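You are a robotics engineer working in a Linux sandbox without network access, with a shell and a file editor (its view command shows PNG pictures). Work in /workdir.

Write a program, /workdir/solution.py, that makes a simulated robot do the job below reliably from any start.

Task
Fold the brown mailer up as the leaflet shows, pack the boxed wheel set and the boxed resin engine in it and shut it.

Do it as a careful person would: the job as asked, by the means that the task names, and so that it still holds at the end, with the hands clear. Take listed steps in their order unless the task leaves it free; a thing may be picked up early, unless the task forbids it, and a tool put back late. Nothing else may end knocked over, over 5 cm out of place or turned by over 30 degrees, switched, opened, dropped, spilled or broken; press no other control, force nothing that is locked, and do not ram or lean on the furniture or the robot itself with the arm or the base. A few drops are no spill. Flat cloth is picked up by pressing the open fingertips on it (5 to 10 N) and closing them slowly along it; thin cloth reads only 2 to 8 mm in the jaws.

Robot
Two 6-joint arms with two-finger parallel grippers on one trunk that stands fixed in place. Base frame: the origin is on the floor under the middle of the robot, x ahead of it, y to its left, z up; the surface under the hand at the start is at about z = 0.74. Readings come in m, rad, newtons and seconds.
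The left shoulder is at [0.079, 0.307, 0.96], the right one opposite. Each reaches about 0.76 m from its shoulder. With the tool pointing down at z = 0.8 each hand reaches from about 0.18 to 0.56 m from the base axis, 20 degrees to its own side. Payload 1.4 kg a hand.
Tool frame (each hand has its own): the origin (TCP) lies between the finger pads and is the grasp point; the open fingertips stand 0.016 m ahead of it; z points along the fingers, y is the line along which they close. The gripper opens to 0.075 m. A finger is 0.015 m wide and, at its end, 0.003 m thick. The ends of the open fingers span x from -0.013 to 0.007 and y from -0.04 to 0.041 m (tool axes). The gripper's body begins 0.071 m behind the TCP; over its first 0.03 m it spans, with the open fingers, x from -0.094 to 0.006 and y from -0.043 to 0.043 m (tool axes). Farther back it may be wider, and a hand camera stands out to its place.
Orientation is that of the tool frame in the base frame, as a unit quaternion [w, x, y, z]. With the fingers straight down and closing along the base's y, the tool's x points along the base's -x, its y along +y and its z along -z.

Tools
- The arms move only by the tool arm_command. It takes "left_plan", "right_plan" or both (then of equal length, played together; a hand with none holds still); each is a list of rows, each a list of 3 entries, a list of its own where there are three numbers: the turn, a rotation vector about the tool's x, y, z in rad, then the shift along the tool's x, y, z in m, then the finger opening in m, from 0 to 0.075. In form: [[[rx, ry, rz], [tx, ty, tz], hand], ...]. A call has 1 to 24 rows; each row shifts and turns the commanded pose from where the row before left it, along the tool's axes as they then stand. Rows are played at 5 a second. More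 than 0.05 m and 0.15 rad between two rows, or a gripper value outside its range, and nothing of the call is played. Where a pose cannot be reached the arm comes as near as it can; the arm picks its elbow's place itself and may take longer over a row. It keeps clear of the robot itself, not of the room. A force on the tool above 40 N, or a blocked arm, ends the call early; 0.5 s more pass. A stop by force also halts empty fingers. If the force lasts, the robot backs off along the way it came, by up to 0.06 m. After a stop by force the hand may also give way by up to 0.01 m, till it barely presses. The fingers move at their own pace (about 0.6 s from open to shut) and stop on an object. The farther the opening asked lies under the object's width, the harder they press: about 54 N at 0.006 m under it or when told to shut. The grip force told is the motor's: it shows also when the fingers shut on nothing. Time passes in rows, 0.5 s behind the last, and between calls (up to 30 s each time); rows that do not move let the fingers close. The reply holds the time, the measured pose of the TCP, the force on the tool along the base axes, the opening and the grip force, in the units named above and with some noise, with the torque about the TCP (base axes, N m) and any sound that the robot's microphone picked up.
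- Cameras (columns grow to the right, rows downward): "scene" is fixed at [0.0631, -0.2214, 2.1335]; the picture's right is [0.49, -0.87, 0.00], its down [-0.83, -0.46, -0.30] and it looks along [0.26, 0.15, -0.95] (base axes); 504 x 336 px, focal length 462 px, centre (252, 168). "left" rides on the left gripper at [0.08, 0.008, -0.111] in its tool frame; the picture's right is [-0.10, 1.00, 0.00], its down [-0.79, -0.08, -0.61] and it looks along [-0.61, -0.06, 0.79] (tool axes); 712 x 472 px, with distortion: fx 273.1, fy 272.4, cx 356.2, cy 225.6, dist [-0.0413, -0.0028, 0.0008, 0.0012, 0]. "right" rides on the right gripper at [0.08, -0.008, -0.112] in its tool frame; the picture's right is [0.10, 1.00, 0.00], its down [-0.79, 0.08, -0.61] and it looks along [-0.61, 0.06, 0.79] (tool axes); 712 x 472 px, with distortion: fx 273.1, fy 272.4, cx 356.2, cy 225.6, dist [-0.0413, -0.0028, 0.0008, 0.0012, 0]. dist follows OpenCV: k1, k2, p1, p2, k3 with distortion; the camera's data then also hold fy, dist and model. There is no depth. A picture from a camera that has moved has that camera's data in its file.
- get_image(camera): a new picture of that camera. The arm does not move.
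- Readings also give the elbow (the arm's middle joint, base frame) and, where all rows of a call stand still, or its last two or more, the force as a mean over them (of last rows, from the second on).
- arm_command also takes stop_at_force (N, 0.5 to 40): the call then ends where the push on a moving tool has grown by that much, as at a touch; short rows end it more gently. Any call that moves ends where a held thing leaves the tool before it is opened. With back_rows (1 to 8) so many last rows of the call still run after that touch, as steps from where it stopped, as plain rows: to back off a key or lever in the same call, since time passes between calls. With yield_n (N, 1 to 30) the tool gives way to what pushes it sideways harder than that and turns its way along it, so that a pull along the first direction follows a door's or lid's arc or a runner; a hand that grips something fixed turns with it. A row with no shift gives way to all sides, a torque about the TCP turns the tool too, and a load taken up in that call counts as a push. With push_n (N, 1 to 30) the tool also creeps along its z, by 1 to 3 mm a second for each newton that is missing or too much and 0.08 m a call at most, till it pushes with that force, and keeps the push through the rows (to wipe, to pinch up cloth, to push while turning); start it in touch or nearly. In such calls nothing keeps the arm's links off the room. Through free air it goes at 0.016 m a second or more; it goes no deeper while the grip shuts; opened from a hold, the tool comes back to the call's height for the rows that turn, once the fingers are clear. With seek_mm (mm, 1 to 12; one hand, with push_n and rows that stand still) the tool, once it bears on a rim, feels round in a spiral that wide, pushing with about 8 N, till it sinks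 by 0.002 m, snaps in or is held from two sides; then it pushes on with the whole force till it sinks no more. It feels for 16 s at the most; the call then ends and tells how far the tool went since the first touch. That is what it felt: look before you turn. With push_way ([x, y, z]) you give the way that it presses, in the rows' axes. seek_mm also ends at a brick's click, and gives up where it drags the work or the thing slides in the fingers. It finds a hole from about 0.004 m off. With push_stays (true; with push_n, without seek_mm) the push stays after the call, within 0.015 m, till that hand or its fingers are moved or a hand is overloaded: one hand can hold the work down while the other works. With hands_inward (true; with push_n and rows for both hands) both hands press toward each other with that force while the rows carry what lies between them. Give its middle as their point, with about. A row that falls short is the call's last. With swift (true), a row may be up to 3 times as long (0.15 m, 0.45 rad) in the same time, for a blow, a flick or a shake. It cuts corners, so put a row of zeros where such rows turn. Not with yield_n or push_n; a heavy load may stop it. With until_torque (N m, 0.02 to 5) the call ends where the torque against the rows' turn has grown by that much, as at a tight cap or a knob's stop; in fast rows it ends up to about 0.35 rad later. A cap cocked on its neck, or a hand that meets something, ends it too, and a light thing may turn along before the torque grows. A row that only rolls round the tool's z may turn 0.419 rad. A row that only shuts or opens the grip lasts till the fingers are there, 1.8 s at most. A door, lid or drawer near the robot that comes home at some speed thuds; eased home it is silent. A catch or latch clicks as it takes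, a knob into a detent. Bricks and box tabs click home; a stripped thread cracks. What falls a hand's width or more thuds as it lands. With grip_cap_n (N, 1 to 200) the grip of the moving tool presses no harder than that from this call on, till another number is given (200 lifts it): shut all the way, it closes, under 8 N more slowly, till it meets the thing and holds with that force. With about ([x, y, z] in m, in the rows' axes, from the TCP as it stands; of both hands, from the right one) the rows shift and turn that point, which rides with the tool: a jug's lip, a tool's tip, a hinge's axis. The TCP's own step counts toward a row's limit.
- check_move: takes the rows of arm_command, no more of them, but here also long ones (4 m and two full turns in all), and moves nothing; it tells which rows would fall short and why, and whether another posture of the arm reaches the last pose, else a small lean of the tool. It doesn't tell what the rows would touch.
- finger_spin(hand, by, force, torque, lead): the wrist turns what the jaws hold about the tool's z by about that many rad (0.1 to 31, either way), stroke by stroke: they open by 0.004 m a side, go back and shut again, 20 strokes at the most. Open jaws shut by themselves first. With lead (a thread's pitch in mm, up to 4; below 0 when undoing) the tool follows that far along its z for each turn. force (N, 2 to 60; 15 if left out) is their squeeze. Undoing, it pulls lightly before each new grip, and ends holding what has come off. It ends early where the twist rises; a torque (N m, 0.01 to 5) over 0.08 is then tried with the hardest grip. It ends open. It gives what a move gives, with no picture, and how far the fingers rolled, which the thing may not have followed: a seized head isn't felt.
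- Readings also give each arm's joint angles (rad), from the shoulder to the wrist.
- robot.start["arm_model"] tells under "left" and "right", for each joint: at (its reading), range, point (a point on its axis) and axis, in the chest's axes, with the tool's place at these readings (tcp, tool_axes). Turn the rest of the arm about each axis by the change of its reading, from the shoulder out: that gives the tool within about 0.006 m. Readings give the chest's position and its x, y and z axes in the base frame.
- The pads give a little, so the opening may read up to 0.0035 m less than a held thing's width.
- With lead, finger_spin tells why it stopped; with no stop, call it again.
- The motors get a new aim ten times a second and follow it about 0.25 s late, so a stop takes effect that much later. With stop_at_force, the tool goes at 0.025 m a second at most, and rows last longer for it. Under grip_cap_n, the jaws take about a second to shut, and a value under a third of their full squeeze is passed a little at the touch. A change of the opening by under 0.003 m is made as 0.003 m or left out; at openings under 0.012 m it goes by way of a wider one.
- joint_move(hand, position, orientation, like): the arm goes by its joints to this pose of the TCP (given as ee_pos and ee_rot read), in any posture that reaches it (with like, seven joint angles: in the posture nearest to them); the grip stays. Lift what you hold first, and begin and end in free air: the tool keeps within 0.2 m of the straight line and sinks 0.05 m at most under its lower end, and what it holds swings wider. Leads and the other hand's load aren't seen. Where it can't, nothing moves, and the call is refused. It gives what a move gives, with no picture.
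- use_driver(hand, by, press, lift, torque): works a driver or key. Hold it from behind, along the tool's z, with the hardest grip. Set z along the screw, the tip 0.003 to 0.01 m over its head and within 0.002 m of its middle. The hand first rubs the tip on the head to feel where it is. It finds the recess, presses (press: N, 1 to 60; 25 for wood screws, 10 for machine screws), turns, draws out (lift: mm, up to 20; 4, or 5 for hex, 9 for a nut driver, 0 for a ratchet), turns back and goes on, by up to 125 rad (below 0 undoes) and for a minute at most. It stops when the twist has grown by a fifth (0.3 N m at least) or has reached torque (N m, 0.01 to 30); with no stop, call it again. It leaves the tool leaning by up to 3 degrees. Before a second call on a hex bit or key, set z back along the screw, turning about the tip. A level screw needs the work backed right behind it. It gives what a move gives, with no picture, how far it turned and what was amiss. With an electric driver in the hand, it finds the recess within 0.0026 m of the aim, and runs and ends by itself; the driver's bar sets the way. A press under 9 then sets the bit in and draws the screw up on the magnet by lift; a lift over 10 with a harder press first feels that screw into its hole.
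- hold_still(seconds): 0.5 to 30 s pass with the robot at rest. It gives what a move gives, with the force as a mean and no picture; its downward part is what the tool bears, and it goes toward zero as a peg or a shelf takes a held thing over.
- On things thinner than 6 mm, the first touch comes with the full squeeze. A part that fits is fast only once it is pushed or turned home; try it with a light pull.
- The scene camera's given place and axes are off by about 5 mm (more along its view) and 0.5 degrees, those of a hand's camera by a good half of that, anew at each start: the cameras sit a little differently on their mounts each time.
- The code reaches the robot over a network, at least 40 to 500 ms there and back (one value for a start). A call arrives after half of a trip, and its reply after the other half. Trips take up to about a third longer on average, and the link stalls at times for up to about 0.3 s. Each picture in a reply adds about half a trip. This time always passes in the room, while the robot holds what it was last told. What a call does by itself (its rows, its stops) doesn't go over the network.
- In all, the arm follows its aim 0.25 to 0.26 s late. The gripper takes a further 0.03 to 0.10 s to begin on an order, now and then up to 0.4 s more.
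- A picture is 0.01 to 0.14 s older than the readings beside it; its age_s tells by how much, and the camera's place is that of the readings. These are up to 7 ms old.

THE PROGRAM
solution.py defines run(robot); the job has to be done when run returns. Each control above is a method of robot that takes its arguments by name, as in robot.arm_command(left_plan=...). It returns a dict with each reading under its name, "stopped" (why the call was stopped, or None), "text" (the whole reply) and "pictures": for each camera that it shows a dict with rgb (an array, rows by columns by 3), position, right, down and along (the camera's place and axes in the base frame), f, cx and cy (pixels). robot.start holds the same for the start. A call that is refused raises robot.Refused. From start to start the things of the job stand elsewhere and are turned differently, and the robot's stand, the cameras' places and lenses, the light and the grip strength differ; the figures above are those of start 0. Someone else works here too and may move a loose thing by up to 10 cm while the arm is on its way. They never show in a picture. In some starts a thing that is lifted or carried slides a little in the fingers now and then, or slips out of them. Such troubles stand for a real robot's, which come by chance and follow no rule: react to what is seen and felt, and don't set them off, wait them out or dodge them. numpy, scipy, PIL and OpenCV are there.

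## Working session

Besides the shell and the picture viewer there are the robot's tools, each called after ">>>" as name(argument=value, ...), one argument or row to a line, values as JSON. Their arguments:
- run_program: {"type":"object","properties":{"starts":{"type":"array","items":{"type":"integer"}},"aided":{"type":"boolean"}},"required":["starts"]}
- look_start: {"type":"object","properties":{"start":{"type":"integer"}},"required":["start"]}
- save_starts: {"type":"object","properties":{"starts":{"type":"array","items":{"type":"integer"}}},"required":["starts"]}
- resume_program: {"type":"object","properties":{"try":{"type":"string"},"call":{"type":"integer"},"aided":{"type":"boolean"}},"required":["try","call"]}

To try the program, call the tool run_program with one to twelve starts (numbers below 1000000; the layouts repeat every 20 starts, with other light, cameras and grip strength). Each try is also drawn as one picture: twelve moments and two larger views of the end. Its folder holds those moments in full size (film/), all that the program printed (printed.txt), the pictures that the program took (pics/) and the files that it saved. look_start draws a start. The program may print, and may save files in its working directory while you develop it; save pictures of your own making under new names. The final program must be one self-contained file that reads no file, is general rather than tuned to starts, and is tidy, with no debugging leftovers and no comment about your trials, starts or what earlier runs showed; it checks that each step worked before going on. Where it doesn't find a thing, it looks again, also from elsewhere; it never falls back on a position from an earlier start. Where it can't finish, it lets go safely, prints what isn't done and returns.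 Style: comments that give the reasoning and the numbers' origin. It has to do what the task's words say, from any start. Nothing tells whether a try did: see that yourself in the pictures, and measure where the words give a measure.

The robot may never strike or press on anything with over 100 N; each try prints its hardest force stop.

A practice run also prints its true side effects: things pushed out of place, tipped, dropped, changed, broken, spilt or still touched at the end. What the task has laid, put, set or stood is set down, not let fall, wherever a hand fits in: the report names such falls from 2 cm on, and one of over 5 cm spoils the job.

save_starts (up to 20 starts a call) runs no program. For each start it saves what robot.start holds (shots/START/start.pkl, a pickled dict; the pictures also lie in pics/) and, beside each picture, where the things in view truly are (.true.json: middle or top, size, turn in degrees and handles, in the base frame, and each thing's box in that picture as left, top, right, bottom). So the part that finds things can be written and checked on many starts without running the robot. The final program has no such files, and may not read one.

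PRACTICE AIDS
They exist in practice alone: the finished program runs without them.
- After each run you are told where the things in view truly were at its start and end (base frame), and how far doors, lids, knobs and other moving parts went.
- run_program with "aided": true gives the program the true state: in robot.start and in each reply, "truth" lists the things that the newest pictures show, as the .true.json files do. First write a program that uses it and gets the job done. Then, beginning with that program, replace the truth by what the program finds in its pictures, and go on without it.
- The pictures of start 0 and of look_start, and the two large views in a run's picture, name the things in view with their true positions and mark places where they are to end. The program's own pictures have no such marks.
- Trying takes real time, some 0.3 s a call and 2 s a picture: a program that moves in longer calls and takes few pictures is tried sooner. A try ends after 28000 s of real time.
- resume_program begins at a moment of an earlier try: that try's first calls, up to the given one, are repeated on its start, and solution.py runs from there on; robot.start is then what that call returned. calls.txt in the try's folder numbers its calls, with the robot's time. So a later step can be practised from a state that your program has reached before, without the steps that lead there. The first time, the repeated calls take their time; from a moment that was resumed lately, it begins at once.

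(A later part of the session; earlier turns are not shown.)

```bash
cd /workdir && cat src/a_geom.py src/c_rig.py
```

```text
import itertools
import re
from typing import NamedTuple

import cv2
import numpy as np
from scipy.ndimage import gaussian_filter1d
from scipy.spatial.transform import Rotation

HANDS = ("left", "right")
SIDE = {"left": 1, "right": -1}
OTHER = {"left": "right", "right": "left"}
TABLE = 0.74                      # table top; the calibration refers each arm to it
DOWN = np.diag([-1.0, 1.0, -1.0])  # fingers straight down, closing along y
OPEN = 0.075
MM = 0.001
CAMERA = np.array([0.08, 0.0, -0.111])   # a hand camera's place in its tool frame


# --------------------------------------------------------------------------- geometry

def turn(vector):
    """Rotation matrix of a rotation vector."""
    return cv2.Rodrigues(np.asarray(vector, float))[0]


def rot(axis, degrees):
    return turn(np.eye(3)["xyz".index(axis)] * np.radians(degrees))


def rotvec(matrix):
    return Rotation.from_matrix(matrix).as_rotvec()


def unit(v):
    return v / (np.linalg.norm(v, axis=-1, keepdims=True) + 1e-12)


def dot(a, b):
    return (a * b).sum(-1)


def read_pose(reply, hand):
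    w, x, y, z = reply[hand + "_ee_rot"]
    return np.array(reply[hand + "_ee_pos"]), Rotation.from_quat([x, y, z, w]).as_matrix()


class Arm:
    """Kinematics of one arm, and a linear model of how its true pose differs from the read one."""

    JOINTS = [0, 1, 3, 4, 5, 6]   # the third of the seven readings is a dummy
    # Spread of the error terms: six joint zeros, sag of four joints, shift and tilt of the arm's foot.
    SPREAD = np.r_[np.radians([0.7, 1.0, 1.0, 3.5, 3.0, 3.0]), np.radians([0.5, 0.4, 0.6, 0.6]),
                   0.013, 0.011, 0.008, np.radians([0.8, 1.2])]
    STIFFNESS = np.array([80, 80, 80, 10, 10, 10])   # N m / rad: motor torque over the joint's lag
    DRAG = np.radians([0.17, 0.4, 0.35, 0.25, 0.25, 0.28])   # friction leaves a joint this far behind

    def __init__(self, model, chest):
        j = self.JOINTS
        self.q0 = np.array(model["at"])[j]
        self.limits = np.array(model["range"])[j]
        self.points = np.array(model["point"])[j] + chest
        self.axes = unit(np.array(model["axis"])[j])
        self.tcp = np.array(model["tcp"]) + chest
        self.tool = turn(rotvec(np.array(model["tool_axes"]).T))

    def forward(self, q):
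        """TCP, tool axes, and a point and the direction of each joint's axis."""
        R, t, points, axes = np.eye(3), np.zeros(3), [], []
        for point, axis, angle in zip(self.points, self.axes, q - self.q0):
            points.append(R @ point + t)
            axes.append(R @ axis)
            R = R @ turn(axis * angle)
            t = points[-1] - R @ point
        return R @ self.tcp + t, R @ self.tool, np.array(points), np.array(axes)

    def inverse(self, p, R, q):
        """Joint angles for a pose, starting from q, and by how much (m) they miss it."""
        for _ in range(30):
            p1, R1, points, axes = self.forward(q)
            miss = np.r_[p - p1, 0.2 * rotvec(R @ R1.T)]
            if np.linalg.norm(miss) < 1e-4:
                break
            J = np.vstack([np.cross(axes, p1 - points).T, 0.2 * axes.T])
            step = np.linalg.solve(J.T @ J + 1e-4 * np.eye(6), J.T @ miss)
            q = q + step * min(1.0, 0.4 / (np.abs(step).max() + 1e-12))
            q = np.clip(q, self.limits[:, 0] + 0.03, self.limits[:, 1] - 0.03)
        return q, np.linalg.norm(miss)

    def jacobian(self, q, at):
        """Shift of the point `at` and turn of the tool for each joint's turn."""
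        _, _, points, axes = self.forward(q)
        return np.vstack([np.cross(axes, at - points).T, axes.T])

    def lead(self, q, at, force):
        """The joint angles to command so that the soft arm stands at q and pushes with `force` at `at`."""
        q = q + force @ self.jacobian(q, at)[:3] / self.STIFFNESS
        return np.clip(q, self.limits[:, 0] + 0.03, self.limits[:, 1] - 0.03)

    def error_basis(self, q, at):
        """Shift of the point `at` and turn of the tool for each error term."""
        _, R, points, axes = self.forward(q)
        J = self.jacobian(q, at)
        # A joint sags with the lever of the hand's weight, here as a share of the longest lever.
        lever = dot(axes, np.cross(points[5] - points, [0, 0, -1.0]))[1:5] / [0.45, 0.3, 0.11, 0.04]
        tilt = np.vstack([np.cross(np.eye(3)[:2], at - points[0]).T, np.eye(3)[:, :2]])
        return np.hstack([J, J[:, 1:5] * lever, np.eye(6)[:, :3], tilt])


# --------------------------------------------------------------------------- the mailer

# Mailer frame: origin on the table under the middle of the bottom, x toward the lid, y to the left.
# Sizes in mm, as measured on the flat blank.
CARD = 2.8
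HALF_X, HALF_Y, WALL = 56.5, 93.3, 63.0


def _panels():
    """name: (parent, point on the crease, its axis, outline); a fold counts positive inward."""
    def both(points):
        return points + [(x, -y) for x, y in points[::-1]]

    panels = {
        "bottom": (None, (0, 0), (0, 0), both([(-56.5, 93.3), (56.5, 93.3)])),
        "front": ("bottom", (-56.5, 0), (0, 1), both([(-119.4, 90), (-56.5, 90)])),
        "back": ("bottom", (56.5, 0), (0, -1), both([(56.5, 90), (119.4, 90)])),
        "lid": ("back", (119.4, 0), (0, -1), both([(119.4, 83), (229.2, 83)])),
        "flap": ("lid", (229.2, 0), (0, -1), both([(229.2, 82), (262, 82), (273, 79), (281, 71), (284, 60)])),
    }
    ear = [(58.5, 90), (58.5, 140), (62, 143.5), (100.5, 143.5), (114, 120), (117, 90)]
    wing = [(120.5, 83), (123, 99), (131, 112), (144, 124), (166, 139), (200, 139.5), (220, 83)]
    for hand, s in SIDE.items():
        for name, parent, y0, outline in (
                ("front ear", "front", 90, [(-x, y) for x, y in ear]),
                ("back ear", "back", 90, ear),
                ("outer", "bottom", 93.3, [(-56.5, 93.3), (-56.5, 156.3), (56.5, 156.3), (56.5, 93.3)]),
                ("top", hand + " outer", 156.3, [(-54, 156.3), (-53.5, 163.1), (53.5, 163.1), (54, 156.3)]),
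                ("inner", hand + " top", 163.1, [(-53.5, 163.1), (-50.5, 225), (50.5, 225), (53.5, 163.1)]),
                ("wing", "lid", 83, wing)):
            panels[f"{hand} {name}"] = (parent, (0, s * y0), (s, 0), [(x, s * y) for x, y in outline])
    return panels


PANELS = _panels()
NAMES = list(PANELS)


def _sides(name):
    """(start, end, outward normal) of each side of a panel's outline, in m."""
    corners = np.array([(x, y, 0) for x, y in PANELS[name][3]]) * MM
    for a, b in zip(corners, np.roll(corners, -1, 0)):
        normal = unit(np.cross(b - a, [0, 0, 1]))
        yield a, b, normal * np.sign(normal @ (a - corners.mean(0)))


def _marks():
    """Points every 4 mm along cut edges and creases: panel, place, outward normal, is-crease."""
    def on_crease(point, name):
        _, (x, y), axis, outline = PANELS[name]
        k = 1 if axis[0] else 0
        ends = [c[1 - k] for c in outline if c[k] == (x, y)[k]]
        return abs(point[k] / MM - (x, y)[k]) < 0.1 and min(ends) - 8 < point[1 - k] / MM < max(ends) + 8

    rows = []
    for i, name in enumerate(NAMES):
        children = [n for n in NAMES if PANELS[n][0] == name]
        for a, b, normal in _sides(name):
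            count = int(np.linalg.norm(b - a) / 0.004)
            for share in (np.arange(count if count > 1 else 0) + 0.5) / max(count, 1):
                point = a + (b - a) * share
                if not any(on_crease(point, child) for child in children):
                    rows.append((i, point, normal, i > 0 and on_crease(point, name)))
    return [np.array(column) for column in zip(*rows)]


MARK_PANEL, MARK_AT, MARK_NORMAL, MARK_CREASE = _marks()
BOUNDS = [np.array([np.r_[n, -n @ a] for a, _, n in _sides(name)]) for name in NAMES]


def _carried(name, by):
    return name is not None and (name == by or _carried(PANELS[name][0], by))


CARRIES = np.array([[_carried(name, by) for name in NAMES] for by in NAMES])


class Mailer:
    """state: x, y, yaw, then the fold angle (rad) of each panel but the bottom."""

    def __init__(self, x, y, yaw):
        self.state = np.r_[x, y, yaw, np.zeros(len(NAMES) - 1)]

    @staticmethod
    def index(name):
        return 2 + NAMES.index(name)

    def __getitem__(self, name):
        return float(np.degrees(self.state[self.index(name)]))

    def __setitem__(self, name, degrees):
        self.state[self.index(name)] = np.radians(degrees)

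    def moved(self, change):
        other = Mailer(0, 0, 0)
        other.state = self.state + change
        return other

    @property
    def axes(self):
        return turn([0, 0, self.state[2]])

    @property
    def origin(self):
        return np.array([self.state[0], self.state[1], TABLE])

    def frames(self):
        """For each panel the turn and shift that take its flat mid-plane to the base frame."""
        Rs, ts = [self.axes], [self.origin + [0, 0, CARD / 2 * MM]]
        for name in NAMES[1:]:
            parent, point, axis, _ = PANELS[name]
            k, point = NAMES.index(parent), np.array([*point, 0]) * MM
            Rs.append(Rs[k] @ turn(np.array([*axis, 0]) * self.state[self.index(name)]))
            ts.append(ts[k] + Rs[k] @ point - Rs[-1] @ point)
        return np.array(Rs), np.array(ts)

    def marks(self, eye):
        """The marks that no panel hides from `eye`: index, place, outward normal, face normal."""
        Rs, ts = self.frames()
        R = Rs[MARK_PANEL]
        at = np.einsum("nij,nj->ni", R, MARK_AT) + ts[MARK_PANEL]
        seen = np.ones(len(at), bool)
        for Rk, tk, bounds in zip(Rs, ts, BOUNDS):
            a, e = (at - tk) @ Rk, (eye - tk) @ Rk
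            behind = a[:, 2] * np.sign(e[2]) < -0.001
            hit = a + (e - a) * (a[:, 2] / (a[:, 2] - e[2] + 1e-12))[:, None]
            seen &= ~(behind & (hit @ bounds[:, :3].T + bounds[:, 3] < 0.002).all(1))
        k = np.flatnonzero(seen)
        return k, at[k], np.einsum("nij,nj->ni", R[k], MARK_NORMAL[k]), R[k, :, 2]

    def motion(self, k, at):
        """How the marks k move with each entry of the state: (marks, state, 3)."""
        Rs, ts = self.frames()
        out = np.zeros((len(k), len(self.state), 3))
        out[:, 0, 0] = out[:, 1, 1] = 1
        out[:, 2] = np.cross([0, 0, 1], at - self.origin)
        for i, name in enumerate(NAMES[1:], 1):
            _, point, axis, _ = PANELS[name]
            pivot = Rs[i] @ [*point, 0] * MM + ts[i]
            out[:, 2 + i] = np.cross(Rs[i] @ [*axis, 0], at - pivot) * CARRIES[i, MARK_PANEL[k]][:, None]
        return out


# --------------------------------------------------------------------------- moving

class Trouble(Exception):
    """A step did not work."""


class Pose(NamedTuple):
    """TCP, tool axes and opening of a hand, and the force (N) to push with at `contact` (tool frame)."""
    p: np.ndarray
    R: np.ndarray
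    opening: float
    push: np.ndarray = np.zeros(3)
    contact: np.ndarray = np.zeros(3)

    def toward(self, other, share):
        """Part of the way to another pose, with the contact point going in a straight line."""
        p, _, opening, push, contact = (a + share * (b - a) for a, b in zip(self, other))
        R = self.R @ turn(share * rotvec(self.R.T @ other.R))
        return Pose(p + (self.R + share * (other.R - self.R) - R) @ contact, R, opening, push, contact)

    def rows_to(self, other, step):
        return max(np.linalg.norm(other.p - self.p) / step, abs(other.opening - self.opening) / (2 * step),
                   np.linalg.norm(rotvec(self.R.T @ other.R)) / min(0.13, 10 * step),
                   np.linalg.norm(other.push - self.push) / min(4, 700 * step))


class Rig:
    """The two arms, moved by their true poses in the base frame."""

    # Corners of the hand in the tool frame: fingertips, palm and camera.
    OUTLINE = np.array([(x, s * y, z) for s in (-1, 1) for x, y, z in
                        ((4, 40, 16), (6, 55, -71), (-94, 55, -71), (105, 22, -102), (105, 22, -138))]) * MM

    def __init__(self, robot):
        self.robot, self.reading = robot, robot.start
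        chest = np.array(robot.start["chest position"])
        self.arms = {h: Arm(robot.start["arm_model"][h], chest) for h in HANDS}
        self.calibration = Calibration(self.arms)
        self.command = {h: read_pose(robot.start, h) for h in HANDS}
        self.aim = {h: Pose(*self.command[h], OPEN) for h in HANDS}
        self.slack = {h: np.zeros(6) for h in HANDS}
        self.heard = []

    def joints(self, hand):
        return np.array(self.reading[hand + "_joint angles"])[Arm.JOINTS]

    def pose(self, hand):
        p, R = read_pose(self.reading, hand)
        shift, twist = self.calibration.error(hand, self.joints(hand))
        return Pose(p + shift, twist @ R, self.reading[hand + "_grip_width"])

    def force(self, hand):
        """The force with which the contact point pushes, from how far the soft joints are bent."""
        arm, (p, R) = self.arms[hand], read_pose(self.reading, hand)
        q = arm.inverse(p, R, self.joints(hand))[0]
        bent = arm.inverse(*self.command[hand], q)[0] - q - self.slack[hand]
        return np.linalg.lstsq((arm.jacobian(q, p + R @ self.aim[hand].contact)[:3] / Arm.STIFFNESS).T, bent, rcond=None)[0]

    def look(self, camera):
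        picture = self.robot.get_image(camera=camera)["pictures"][camera]
        if camera == "scene":
            return View(camera, picture)
        return View(camera, picture, self.joints(camera), read_pose(self.reading, camera))

    def ease(self, hand, poses):
        """Least room that the poses leave: degrees to a joint's end, or mm to the robot's own body."""
        arm, q, least = self.arms[hand], np.array([0, 0.2, 1.6, 1.3, 1.57, 0]), np.inf
        for p, R, opening, push, contact in poses:
            q, miss = arm.inverse(p, R, arm.inverse(p, R, q)[0])
            led = arm.lead(q, p + R @ contact, push)
            p, R, _, _ = arm.forward(led)
            ends = np.degrees(np.minimum(led - arm.limits[:, 0], arm.limits[:, 1] - led)) - [0, 0, 20, 0, 10, 0]
            x, _, z = (p + self.OUTLINE @ R.T).T
            body = np.where(z > 0.88, np.hypot(np.maximum(x - 0.15, 0), z - 0.88), x - 0.15) - 0.015
            least = min(least, ends.min() - miss / MM, body.min() / MM)
        return least

    def plan(self, paths, step):
        """Commanded poses, row by row, that lead each hand through its poses; None if out of reach."""
        rows = {h: [] for h in paths}
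        q, last = {h: self.joints(h) for h in paths}, dict(self.aim)
        slack = dict(self.slack)
        for goals in zip(*paths.values()):
            goals = dict(zip(paths, goals))
            count = 1 + int(max(last[h].rows_to(goal, step) for h, goal in goals.items()))
            for (h, goal), i in itertools.product(goals.items(), range(count)):
                p, R, opening, push, contact = last[h].toward(goal, (i + 1) / count)
                before = q[h]
                for _ in range(2):
                    shift, twist = self.calibration.error(h, q[h])
                    q[h], miss = self.arms[h].inverse(p - shift, twist.T @ R, q[h])
                if miss > 0.001:
                    return None
                if rows[h]:
                    slack[h] = np.clip(slack[h] + 2 * (q[h] - before), -Arm.DRAG, Arm.DRAG)
                led = self.arms[h].lead(q[h] + slack[h], p - shift + R @ contact, push)
                rows[h].append(Pose(*self.arms[h].forward(led)[:2], opening))
            last.update(goals)
        self.slack = slack
        return rows

    def move(self, step=0.03, rest=0, squeeze=None, **paths):
        """Lead the named hands through a pose or a list of poses, by at most `step` m a row."""
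        paths = {h: path if isinstance(path, list) else [path] for h, path in paths.items()}
        longest = max(map(len, paths.values()))
        paths = {h: path + path[-1:] * (longest - len(path)) for h, path in paths.items()}
        poses = self.plan(paths, step)
        if poses is None:
            raise Trouble("a pose is out of reach")
        self.aim.update({h: path[-1] for h, path in paths.items()})
        self.play({h: rows + rows[-1:] * rest for h, rows in poses.items()}, squeeze)

    def sweep(self, most, step=0.01, **paths):
        """Move against a load: each leg pushes with the force felt on the last one, up to `most` N."""
        for goals in zip(*paths.values()):
            forces = {h: self.force(h) for h in paths}
            self.move(step, **{h: goal._replace(push=goal.push + forces[h] * min(1, most / (np.linalg.norm(forces[h]) + 1e-9)))
                               for h, goal in zip(paths, goals)})

    def play(self, poses, squeeze):
        """Send commanded poses, 24 to a call."""
        options = {"grip_cap_n": squeeze} if squeeze else {}
        while any(poses.values()):
            # After a stop the command starts again at the measured pose, so the way back may need several rows.
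            now = {h: Pose(*self.command[h], poses[h][0].opening) for h in poses}
            count = int(max(now[h].rows_to(poses[h][0], 0.04) for h in poses))
            poses = {h: [now[h].toward(rows[0], (i + 1) / (count + 1)) for i in range(count)] + rows
                     for h, rows in poses.items()}
            plans = {h + "_plan": [self.row(h, *pose[:3]) for pose in rows[:24]] for h, rows in poses.items()}
            self.reading = self.robot.arm_command(**plans, **options)
            stop = self.reading["stopped"] or next((key for key in self.reading if "out of reach" in key), None)
            played = 24
            if stop:
                self.command.update({h: read_pose(self.reading, h) for h in poses})
                # Card that swings between the fingers counts as a lost thing; that is no reason to stop.
                if "held thing left" not in stop:
                    self.aim.update({h: Pose(*self.pose(h)[:2], self.aim[h].opening) for h in poses})
                    raise Trouble(f"a move ended early: {stop}")
                played = int(re.search(r"\d+", stop).group())
            poses = {h: rows[played:] for h, rows in poses.items()}

    def row(self, hand, p, R, opening):
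        p0, R0 = self.command[hand]
        self.command[hand] = p, R
        return [rotvec(R0.T @ R).tolist(), (R0.T @ (p - p0)).tolist(), float(np.clip(opening, 0, OPEN))]
```

```bash
cd /workdir && cat src/d_job.py src/e_fold.py dev/x1.py dev/harness.py dev/mk.py
```

```text
def pointing(azimuth, tilt=0, roll=0):
    """Tool axes with the fingers `tilt` degrees off straight down toward `azimuth`; unrolled, the camera trails."""
    return rot("z", azimuth) @ rot("y", -tilt) @ rot("z", roll) @ DOWN


def toward(dx, dy, camera):
    """Tool axes with the fingers slanting by dx and dy degrees toward x and y, and the camera at azimuth `camera`."""
    z = unit(np.array([*np.tan(np.radians([dx, dy])), -1]))
    return turn(unit(np.cross([0, 0, -1], z)) * np.arccos(-z[2])) @ rot("z", camera + 180) @ DOWN


class Job:
    def __init__(self, robot):
        self.rig = Rig(robot)
        self.mailer = None

    def at(self, hand, point, R, opening=0, finger=0, push=(0, 0, 0)):
        """Pose with a fingertip (-1, 1, or 0 for midway) at `point`.

        All is in mm and the mailer's frame, written for the left hand and mirrored for the right."""
        mirror = np.array([1, SIDE[hand], 1])
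        axes = self.mailer.axes * mirror
        R, tip = axes @ R * mirror, np.array([4, finger * opening / 2, 16]) * mirror * MM
        return Pose(self.mailer.origin + axes @ point * MM - R @ tip, R, opening * MM, axes @ push, tip)

    def park(self, hand, opening=0):
        return Pose(np.array([0.3, SIDE[hand] * 0.42, 0.94]), rot("z", -SIDE[hand] * 30) @ rot("y", -10) @ DOWN, opening)

    def calibrate(self):
        rig, cal = self.rig, self.rig.calibration
        rig.move(**{h: Pose(np.array([0.3, SIDE[h] * 0.2, 0.95]), rot("z", -SIDE[h] * 60) @ DOWN, OPEN) for h in HANDS})
        views = [rig.look(h) for h in HANDS]
        mounted = {v.name: cal.learn_mount(v) for v in views}
        rig.move(**{h: self.park(h) for h in HANDS})
        views.append(rig.look("scene"))
        found = sorted(((search_blank(v), v) for v in views), key=lambda f: -f[0][0])
        blank = Mailer(*found[0][0][1:])
        def learn(view):
            support, cal.x, cal.cov = cal.match(view, blank)
            self.mailer = blank.moved(np.r_[cal.x[cal.PLACE], np.zeros(16)])
            LOG(view.name, int(np.nansum(support)), np.isfinite(support).sum(), self.mailer.state[:3] * [1000, 1000, 57.3])
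        for _, view in found:
            learn(view)
        for h in HANDS:
            for point, azimuth, tilt, roll in (((40, 140, 90), -90, 35, 0), ((30, 40, 150), -50, 15, 0), ((30, 0, 90), -30, 30, 50),
                                               ((60, 0, 70), -50, 5, 0), ((0, 0, 80), -60, 30, -70), ((20, 100, 60), -70, 5, -30)):
                try:
                    rig.move(**{h: self.at(h, point, pointing(azimuth, tilt, roll), 0 if mounted[h] else 75)})
                except Trouble:
                    LOG('skip', h, point)
                    continue
                view = rig.look(h)
                mounted[h] = mounted[h] or cal.learn_mount(view)
                learn(view)
            rig.move(**{h: self.park(h)})
        LOG(mounted)

    def glide(self, **paths):
        self.rig.move(step=0.03, **paths)

    def press(self, hand, point, R, force, opening=75, finger=0, above=60):
        """Come down on the card and bear on it."""
        self.glide(**{hand: [self.at(hand, (*point, z), R, opening, finger) for z in (above, 14)]})
        self.rig.move(step=0.005, rest=1, **{hand: [self.at(hand, (*point, 1), R, opening, finger, (0, 0, -f)) for f in (0, force)]})

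    def lift(self, *hands, by=0.06):
        rig = self.rig
        free = {h: Pose(*rig.pose(h)[:2], rig.aim[h].opening) for h in hands}
        rig.move(step=0.02, **{h: [pose._replace(p=pose.p + [0, 0, z]) for z in (0.004, by)] for h, pose in free.items()})

    def drag(self, hand, goal, x=40):
        rig = self.rig
        R = pointing(0, 10)
        self.press(hand, (x, 0), R, 10)
        held = rig.pose(hand)
        before = self.mailer.moved(0)
        self.mailer.state[:3] = goal
        way = np.r_[unit(self.mailer.state[:2] - before.state[:2]), 0]
        end = self.at(hand, (x, 0, 1), R, 75, 0, (0, 0, -10))
        rig.move(step=0.012, rest=2, **{hand: end._replace(push=end.push + 3 * way)})
        now = rig.pose(hand)
        spin = rotvec(now.R @ held.R.T)[2]
        tips = [pose.p + pose.R @ end.contact for pose in (held, now)]
        self.mailer.state[:3] = *(tips[1] + turn([0, 0, spin]) @ (before.origin - tips[0]))[:2], before.state[2] + spin
        self.lift(hand)

    def crease(self, hand, point, outward, R, width, lean, strokes=6):
        """Bear on the card at `point` beside a crease, pinch the panel's far edge and tip it up, stroke by stroke."""
        rig = self.rig
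        outward = np.array([*outward, 0])
        finger = -np.sign(R[:, 1] @ outward)

        def pose(degrees, opening, force, z=1, shared=False, under=0):
            p = self.at(hand, (*point, z), turn(np.cross(outward, [0, 0, 1]) * np.radians(degrees)) @ R, opening, finger, (0, 0, -force))
            return p._replace(opening=(opening - under) * MM, contact=p.contact * [1, 0.3 if shared else 1, 1])

        self.glide(**{hand: [pose(-2, 75, 0, z) for z in (70, 15)]})
        rig.move(step=0.004, rest=1, **{hand: [pose(-2, 75, 0), pose(-2, 75, 18, shared=True)]})
        for stroke in range(strokes):
            if stroke:
                rig.move(step=0.01, **{hand: pose(-2, 75, 14)})
            while width > 8:
                rig.move(step=0.005, rest=3, squeeze=10, **{hand: pose(-2, width, 18, shared=True, under=8)})
                felt = rig.pose(hand).opening / MM
                if rig.reading[hand + "_grasp_force"] > 7 and felt > width - 5:
                    width = felt
                    break
                width = max(8, width - (8 if width > 45 else 20))
            rig.move(step=0.001, **{hand: pose(1, width, 18, under=8)})
            rig.move(step=0.008, **{hand: pose(lean, width, 18 if width > 12 else 8, under=8)})
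            rig.move(step=0.01, squeeze=200, **{hand: pose(lean / 3, 75, 12)})
            if width < 12:
                break
            width -= 6
        self.lift(hand, by=0.075)
def experiment(job,spy):
    rig=job.rig; at=job.at
    spy.verbose=True
    for h in HANDS:
        sync(job,spy)
        job.crease(h,(82,-79),(0,-1),pointing(0,30),63,55)
        job.glide(**{h:job.park(h)}); ckpt(job,h)
# ---- development harness
import pickle, base64, time, traceback
np.set_printoptions(precision=1,suppress=True,linewidth=220)
SHORT={'front wall':'F','back wall':'B','lid':'L','tuck flap':'T'}
LONG={'front wall':'front','back wall':'back','lid':'lid','tuck flap':'flap'}
for _h in HANDS:
    for _a,_b,_c in(('front ear','fe','front ear'),('back ear','be','back ear'),('outer wall','o','outer'),('wall top','t','top'),('inner wall','i','inner'),('lid wing','w','wing')):
        SHORT[_h+' '+_a]=_h[0]+_b; LONG[_h+' '+_a]=_h+' '+_c
class Spy:
    def __init__(s,robot,n=0):
        s._r=robot; s.start=robot.start; s.Refused=robot.Refused; s.n=n; s.log=[]; s.truth=robot.start.get('truth'); s.rig=None; s.job=None; s.verbose=False; s.prev={}
    def true_mailer(s):
        return s.prev
    def changes(s):
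        out=[]
        for t in s.truth or []:
            n=t['name']
            if n=='brown mailer': k,v='M',(round(t['centre'][0]*1000),round(t['centre'][1]*1000),round(t['centre'][2]*1000-741),round(t['yaw']+90),t['tilt'])
            elif n.startswith('boxed'): k,v=n[6:11],(round(t['centre'][0]*1000),round(t['centre'][1]*1000),round(t['centre'][2]*1000-749),round(t['yaw']),t['tilt'])
            elif 'now' in t and n[13:] in SHORT: k,v=SHORT[n[13:]],round(t['now'])
            else: continue
            if s.prev.get(k,0)!=v: out.append(f'{k}={v}'.replace(' ',''))
            s.prev[k]=v
        return ' '.join(out)
    def __getattr__(s,name):
        def call(**kw):
            r=getattr(s._r,name)(**kw); s.n+=1; s.truth=r.get('truth')
            ex={k:v for k,v in r.items() if not k.startswith(('left_','right_','chest','text','time','truth','pictures','taken','stops so','stopped in')) and 'joints allow' not in k and v}
            ch=s.changes(); msg=''
            e=dict(n=s.n,name=name,r={k:v for k,v in r.items() if k!='pictures'},true=dict(s.prev))
            if name=='get_image':
                e.update(cam=kw['camera'],pic=r['pictures'][kw['camera']],reading={k:v for k,v in s.rig.reading.items() if k!='pictures'},x=s.rig.calibration.x.copy()); msg='pic '+kw['camera']
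                if getattr(s.job,'mailer',None) is not None: e['state']=s.job.mailer.state.copy()
            elif 'left_ee_pos' in r and s.rig:
                s.rig.reading=r; m=getattr(s.job,'mailer',None)
                for h in HANDS:
                    if h+'_plan' in kw and m is not None:
                        p,R,g,*_=s.rig.pose(h); f=lambda v:','.join('%.0f'%x for x in v); mir=np.array([1,SIDE[h],1])
                        tips=[m.axes.T@(p+R@[0.004,k*SIDE[h]*g/2,0.016]-m.origin)*1000*mir for k in((-1,1) if g>0.006 else (0,))]
                        msg+=' %s %s F%s%s'%(h[0].upper(),'|'.join(map(f,tips)),','.join('%.1f'%x for x in m.axes.T@s.rig.force(h)*mir),' g%.0f/%.0f'%(g*1000,r[h+'_grasp_force']) if g>0.0005 else '')
                msg=msg.replace(', ',',')
                e['poses']={h:tuple(s.rig.pose(h)) for h in HANDS}; e['cmd']=dict(s.rig.command)
            s.log.append(e)
            if s.verbose or ex: LOG(s.n,msg,ch,ex or '')
            return r
        return call
_lines=[]
def LOG(*a): _lines.append(' '.join(str(x) for x in a))
def ckpt(job,name):
    spy=job.rig.robot; job.rig.robot=None
    def st(o):
        if isinstance(o,(Rig,Calibration,Arm,Mailer)): return ('__obj__',type(o).__name__,st(o.__dict__))
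        if isinstance(o,Pose): return tuple(o)
        if isinstance(o,dict): return {k:st(v) for k,v in o.items() if k!='pictures'}
        return o
    pickle.dump((spy.n,spy.prev,st(job.__dict__)),open(f'ck_{name}.pkl','wb')); job.rig.robot=spy
    LOG('CKPT',name,spy.n)
def restore(o):
    if isinstance(o,tuple) and len(o)==3 and isinstance(o[0],str) and o[0]=='__obj__':
        x=object.__new__(globals()[o[1]]); x.__dict__.update(restore(o[2]))
        if o[1]=='Rig': x.__dict__.setdefault('slack',{h:np.zeros(6) for h in HANDS})
        return x
    if isinstance(o,dict): return {k:restore(v) for k,v in o.items()}
    return o
def run(robot):
    if STATE:
        n,prev,d=pickle.loads(base64.b64decode(STATE)); spy=Spy(robot,n); spy.prev=prev
        job=object.__new__(Job); job.__dict__.update(restore(d)); job.rig.robot=spy; job.rig.aim={h:Pose(*a) for h,a in job.rig.aim.items()}
    else:
        spy=Spy(robot); job=Job(spy)
    spy.rig=job.rig; spy.job=job
    try: experiment(job,spy)
    except Exception as x: LOG([(f.name,f.line[:60]) for f in traceback.extract_tb(x.__traceback__)[1:]],repr(x)); print('EXC')
    ckpt(job,'end')
    pickle.dump(spy.log,open('log.pkl','wb')); open('log.txt','w').write('\n'.join(_lines)+'\n')
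def thing(spy,name):
    t=[t for t in spy.truth if t['name']==name]; return t[0] if t else None
def sync(job,spy):
    m=np.array(spy.prev['M'],float); m=np.array([m[0]/1000,m[1]/1000,np.radians(m[3])])
    if not hasattr(job,'off'): job.off=job.mailer.state[:3]-m
    job.mailer.state[:3]=m+job.off
import sys,glob,base64,pickle
src=''.join(open(f).read() for f in sorted(glob.glob('/workdir/src/*.py')))
st=''
if len(sys.argv)>2:
    f=sorted(glob.glob(f'/workdir/runs/{sys.argv[2]}*/ck_{sys.argv[3]}.pkl'))[-1]; b=open(f,'rb').read(); st=base64.b64encode(b).decode(); print(f,pickle.loads(b)[0])
out=src+'\n'+open('/workdir/dev/harness.py').read()+f'\nSTATE={st!r}\n'+open('/workdir/dev/'+sys.argv[1]+'.py').read()
compile(out,'solution.py','exec'); open('/workdir/solution.py','w').write(out)
```

```bash
cd /workdir && cat dev/dry.py dev/design.py dev/why.py dev/log.sh dev/show.py dev/handshape.py; ls runs | tail -5
```

```text
# kinematic dry run of solution.py: reach, body and arm-arm margins
import sys
D={}; exec(open('/workdir/dev/design.py').read(),D)
G={}; exec(open('/workdir/solution.py').read(),G); np=G['np']; import pickle,base64,os,traceback
n,prev,d=pickle.loads(base64.b64decode(G['STATE'])); Pose=G['Pose']; HANDS=G['HANDS']
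job=object.__new__(G['Job']); job.__dict__.update(G['restore'](d)); rig=job.rig; rig.aim={h:Pose(*a) for h,a in rig.aim.items()}
class S:
    verbose=False; log=[]
    def __getattr__(s,k): return lambda **kw:{}
spy=S(); spy.prev=prev; rig.robot=spy
for a in sys.argv[1:]:
    k,v=a.split('='); 
    if k=='x': job.mailer.state[0]=float(v)
    else: prev[k]=float(v)
G['ckpt']=lambda *a:None; G['sync']=lambda *a,**k:None; rig.look=lambda c:None
Q={h:rig.joints(h) for h in HANDS}; cur={h:Pose(*rig.command[h],rig.aim[h].opening) for h in HANDS}; T=[0]
def where(): return ' < '.join([SRC[f.lineno-1].strip()[:50] for f in traceback.extract_stack() if f.name not in('<module>','where','play','move','glide','plan','go')][::-1][:2])
SRC=open('/workdir/solution.py').read().split('\n')
def play(poses,squeeze=None,*a,**k):
    bd=gap=99
    for i in range(max(map(len,poses.values()))):
        T[0]+=0.2
        for h in poses: cur[h]=poses[h][i]; Q[h]=rig.arms[h].inverse(cur[h].p,cur[h].R,Q[h])[0]
        if i%2 and i<len(poses[h])-1: continue
        C={h:D['cloud'](h,cur[h],Q[h]) for h in HANDS}
        for h in poses: c,r=C[h]; bd=min(bd,(np.hypot(np.maximum(c[:,0]-150,0),np.maximum(c[:,2]-880,0))-r).min())
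        (a,ra),(b,rb)=C.values(); gap=min(gap,(np.linalg.norm(a[:,None]-b,axis=2)-ra[:,None]-rb).min())
    T[0]+=0.8
    for h in poses:
        r=rig.reading; rig.command[h]=cur[h][:2]; r[h+'_ee_pos']=cur[h].p; r[h+'_ee_rot']=np.roll(G['Rotation'].from_matrix(cur[h].R).as_quat(),1); r[h+'_joint angles']=np.insert(Q[h],2,0); r[h+'_grip_width']=cur[h].opening+(0.008 if squeeze==10 else 0); r[h+'_grasp_force']=10
    if bd<20 or gap<15: print('body %.0f gap %.0f'%(bd,gap),where())
rig.play=play
plan0=rig.plan
def plan(paths,step):
    r=plan0(paths,step)
    if r is None:
        print('UNREACHABLE',[['j%d:%.0f'%(x[2]+1,x[1]) for x in [D['reach'](h,P) for P in paths[h]]] for h in paths],where())
        for h in paths: Q[h]=D['reach'](h,paths[h][-1])[0]
        return {h:[Pose(*rig.arms[h].forward(Q[h])[:2],paths[h][-1].opening)] for h in paths}
    return r
rig.plan=plan
G['experiment'](job,spy); print('dry ok, %.0f s'%T[0])
exec(open('/workdir/dev/load.py').read())
from scipy.spatial import ConvexHull
np.set_printoptions(precision=1)
job=load_job('011','cal'); rig=job.rig; arms=rig.arms; rig.calibration.x[:]=0; at=job.at
KEY={v:LONG[k] for k,v in SHORT.items()}
def box(x=0.36,y=0,yaw=0,**ang):
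    m=Mailer(x,y,np.radians(yaw))
    for k,v in ang.items():
        for kk in ([k] if k in KEY else ['l'+k,'r'+k]): m[KEY[kk]]=v
    job.mailer=m; return m
def _cyl(x,r,z0,z1): return [(x+r*np.cos(a),r*np.sin(a),z) for a in np.arange(8)*np.pi/4 for z in(z0,z1)]
def _blk(x0,x1,y0,y1,z): return [(x,y,z) for x in(x0,x1) for y in(y0,y1)]
PIECES=[]
for s in(-1,1):
    PIECES+=[('f%+d'%s,s,_blk(-4,7,0,3*s,16)+_blk(-45,7,0,16*s,-30)),('u%+d'%s,s,_blk(-45,7,0,16*s,-30)+_blk(-88,7,0,23*s,-58)+_blk(-88,7,0,23*s,-71))]
PIECES+=[('palm',0,_blk(-94,6,-43,43,-71)+_blk(-94,6,-43,43,-98)),('cyl',0,_cyl(-44,32,-98,-215)),('cam',0,_blk(70,105,-22,22,-102)+_blk(70,105,-22,22,-138)),('rod',0,_blk(-15,80,-12,12,-118)+_blk(-15,80,-12,12,-130))]
HULLS=[ConvexHull(np.array(p[2],float)) for p in PIECES]
def _edgepts(h):
    E={tuple(sorted((a,b))) for s in h.simplices for a in s for b in s if a!=b}
    return np.vstack([np.linspace(h.points[a],h.points[b],7) for a,b in E])
HP=[np.unique(_edgepts(h).round(2),axis=0) for h in HULLS]
def _grid(i):
    o=np.array(PANELS[NAMES[i]][3]); pts=[np.linspace(a,b,int(np.linalg.norm(a-b)/2)+2) for a,b in zip(o,np.roll(o,-1,0))]
    return np.c_[np.vstack(pts),np.zeros(sum(map(len,pts)))]
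GRID=[_grid(i) for i in range(len(NAMES))]
SH={v:k for k,v in KEY.items()}; SH['bottom']='bot'
def clear(P,m=None,lim=8):
    m=m or job.mailer; Rs,ts=m.frames(); out={}
    for (name,s,_),h,hp in zip(PIECES,HULLS,HP):
        o=P.p*1000+P.R@[0,s*P.opening*500,0]; W=hp@P.R.T+o
        out['table']=min(out.get('table',(99,)),(W[:,2].min()-740,name,16-hp[W[:,2].argmin(),2]))
        for i,n in enumerate(NAMES):
            L=(GRID[i]@Rs[i].T+ts[i]*1000-o)@P.R; d=(L@h.equations[:,:3].T+h.equations[:,3]).max(1)-1.4; k=d.argmin(); best=(d[k],name,16-L[k,2])
            A=(W-ts[i]*1000)@Rs[i]; e=np.maximum((A@BOUNDS[i][:,:3].T+BOUNDS[i][:,3]*1000).max(1),np.abs(A[:,2])-1.4); k=e.argmin()
            out[SH[n]]=min(out.get(SH[n],(99,)),best,(e[k],name,16-hp[k,2]))
    return {k:v for k,v in out.items() if v[0]<lim}
Q0={h:np.array([0,0.2,1.6,1.3,1.57,0]) for h in HANDS}
def reach(h,P,q=None):
    best=None
    for q0 in([q] if q is not None else [])+[Q0[h]]:
        q1,miss=arms[h].inverse(P.p,P.R,q0); q1,miss=arms[h].inverse(P.p,P.R,q1)
        if best is None or miss<best[1]-1e-4: best=(q1,miss)
        if miss<1e-3: break
    q1,miss=best; lim=arms[h].limits; mg=np.degrees(np.minimum(q1-lim[:,0],lim[:,1]-q1))
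    return q1,(mg.min() if miss<1e-3 else -miss*1000),mg.argmin()
def cloud(h,P,q):
    pts=[(hp[::3]+[0,s*P.opening*500,0])@P.R.T+P.p*1000 for (_,s,_),hp in zip(PIECES,HP)]
    p,R,PP,A=arms[h].forward(q); w=p+R@[-0.044,0,-0.167]; j4=PP[3]+A[3]*((w-PP[3])@A[3]); el=PP[2]+A[2]*((w-PP[2])@A[2])
    S=np.array([w+A[4]*0.06,j4]+[j4+(el-j4)*s for s in(.25,.5)])*1000; pts=np.vstack(pts)
    return np.vstack([pts,S]),np.r_[np.zeros(len(pts)),42,45,35,35]
def report(tag='',lim=8,**poses):
    s=str(tag); C={}
    for h,P in poses.items():
        q,mg,j=reach(h,P); C[h]=c,r=cloud(h,P,q)
        bd=(np.hypot(np.maximum(c[:,0]-150,0),np.maximum(c[:,2]-880,0))-r).min()
        s+=' |%s j%d:%.0f'%(h[0].upper(),j+1,mg)+(' body%.0f'%bd if bd<25 else '')+' '+' '.join('%s:%.0f(%s@%.0f)'%(k,*v) for k,v in clear(P,lim=lim).items())
    if len(C)==2:
        (a,ra),(b,rb)=C.values(); s+=' |gap %.0f'%(np.linalg.norm(a[:,None]-b,axis=2)-ra[:,None]-rb).min()
    print(s)
def render(poses,m=None,az=-60,el=30,size=400,scale=1.0):
    m=m or job.mailer; Rs,ts=m.frames(); Rv=rot('z',az)@rot('y',el); pts=[];col=[]
    light=unit(np.array([-.3,.4,1]))
    for i,n in enumerate(NAMES):
        o=np.array(PANELS[n][3]); g=np.stack(np.meshgrid(np.arange(o[:,0].min(),o[:,0].max(),.6/scale),np.arange(o[:,1].min(),o[:,1].max(),.6/scale),[0]),-1).reshape(-1,3)
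        e=(g@BOUNDS[i][:,:3].T+BOUNDS[i][:,3]*1000).max(1); g=g[e<0]; e=e[e<0]
        pts.append(g@Rs[i].T+ts[i]*1000); col.append(np.outer(np.where(e>-1,.3,.65+.35*abs(Rs[i][:,2]@light)),[235,180,120]))
    for P in poses:
        for (name,s,_),h in zip(PIECES,HULLS):
            for tri,eq in zip(h.simplices,h.equations):
                T=(h.points[tri]+[0,s*P.opening*500,0])@P.R.T+P.p*1000; n=int(max(np.linalg.norm(T-np.roll(T,1,0),axis=1))*1.5*scale)+2
                u,v=np.meshgrid(np.linspace(0,1,n),np.linspace(0,1,n)); k=u+v<=1
                pts.append(T[0]+np.outer(u[k],T[1]-T[0])+np.outer(v[k],T[2]-T[0])); col.append(np.tile(np.array([90,110,200] if name=='cam' else [130,130,135])*(.8+.4*(P.R@eq[:3])@light),(k.sum(),1)))
    c=(np.vstack(pts)-m.origin*1000-[0,0,70])@Rv; col=np.vstack(col); k=np.argsort(-c[:,0]); c=c[k]; col=col[k]
    u=(size/2-c[:,1]*scale).astype(int); v=(size/2-c[:,2]*scale).astype(int); k=(u>=0)&(u<size)&(v>=0)&(v<size)
    im=np.full((size,size,3),245,np.uint8); im[v[k],u[k]]=np.clip(col[k],0,255); return im
def toward(dx,dy,roll_az):
    """tool pointing (dx,dy,-1); camera side toward azimuth roll_az"""
    z=unit(np.array([np.tan(np.radians(dx)),np.tan(np.radians(dy)),-1.])); return turn(unit(np.cross([0,0,-1],z))*np.arccos(-z[2]))@rot('z',roll_az+180)@DOWN
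# contacts and a sketch at logged calls: why.py RUN n n n [az]
exec(open('/workdir/dev/design.py').read())
run=sys.argv[1]; ns=[int(a) for a in sys.argv[2:] if a.isdigit()]; azs=[float(a[3:]) for a in sys.argv if a.startswith('az=')]
j=load_job(run,'end'); ims=[]; poses={h:Pose(*j.rig.aim[h][:3]) for h in HANDS}
for e in load_log(run):
    poses.update({h:Pose(*p) for h,p in e.get('poses',{}).items()})
    if e['n'] not in ns: continue
    t=dict(e['true']); M=t.pop('M'); m=box(M[0]/1000,M[1]/1000,M[3],**{k:v for k,v in t.items() if k in KEY}); m.state[:3]+=getattr(j,'off',0)
    report(e['n'],lim=4,**poses)
    for az in azs: ims.append(render(poses.values(),az=az,el=25,scale=1.1))
if ims: sheet(ims,'v/a.png',min(4,len(ims)),(380,380))
cd /workdir; date +%T; d=$(ls -dt runs/* | head -1); cat $d/log.txt
import sys,glob,os
from PIL import Image,ImageDraw
a=sys.argv[1:]
d=sorted(glob.glob('/workdir/runs/*'),key=os.path.getmtime)[-1]
if a and a[0].startswith('r='): d=sorted(glob.glob(f'/workdir/runs/{a.pop(0)[2:]}*'))[-1]
cols=3; w=500
if a and a[0].startswith('c='): cols=int(a.pop(0)[2:]); w=min(1000,1500//cols)
fs=[f for f in sorted(glob.glob(d+'/pics/*.png')) if not os.path.basename(f).startswith('000')]
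if a and a[0] in('scene','left','right'): k=a.pop(0); fs=[f for f in fs if k in os.path.basename(f)]
if a: fs=eval('fs['+a[0]+']') if ':' in a[0] else [fs[int(i)] for i in a[0].split(',')]
if not fs: sys.exit('no pictures')
h=w*2//3; W=Image.new('RGB',(w*cols,h*((len(fs)+cols-1)//cols)))
for i,f in enumerate(fs):
    im=Image.open(f); im=im if 'scene' in f else im.rotate(180); im=im.resize((w,h),Image.LANCZOS); ImageDraw.Draw(im).text((3,3),os.path.basename(f),fill=(255,0,0)); W.paste(im,((i%cols)*w,(i//cols)*h))
W.save('/workdir/v/a.png'); print(d,len(fs))
exec(open('/workdir/dev/load.py').read())
job=load_job('011','cal'); rig=job.rig
def view_of(e,rig):
    rig.reading=e['reading']; c=e['cam']
    v=View(c,e['pic']) if c=='scene' else View(c,e['pic'],rig.joints(c),read_pose(rig.reading,c))
    v.correct(rig.calibration.basis(v)[0]@rig.calibration.x); return v
ims=[]
for e in load_log('026'):
    if 'pic' not in e: continue
    v=view_of(e,rig); P=rig.pose('left')
    eye=P.R.T@(v.eye-P.p)*1000; k=0 if abs(eye[1])>abs(eye[0]) else 1; print(eye,P.opening)
    u,w=np.meshgrid(np.arange(-130,130,.5),np.arange(-220,30,.5)); pts=np.zeros(u.shape+(3,)); pts[...,k]=u; pts[...,2]=w
    im=v.sample(v.rgb,v.project(P.p+pts*MM@P.R.T)); im=(255*(im/255.)**0.55).astype(np.uint8)
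    for a in range(-120,130,20):
        for b in range(-220,30,20): cv2.circle(im,((a+130)*2,(b+220)*2),2 if a==0 or b%100==0 else 1,(255,0,0),-1)
    cv2.putText(im,'xy'[k]+str(eye.round()),(5,490),0,0.6,(0,0,255),1); ims.append(im)
sheet(ims,'v/a.png',3,(520,500))
031_start16
031_start3
032_start16
033_start16
034_start16
```

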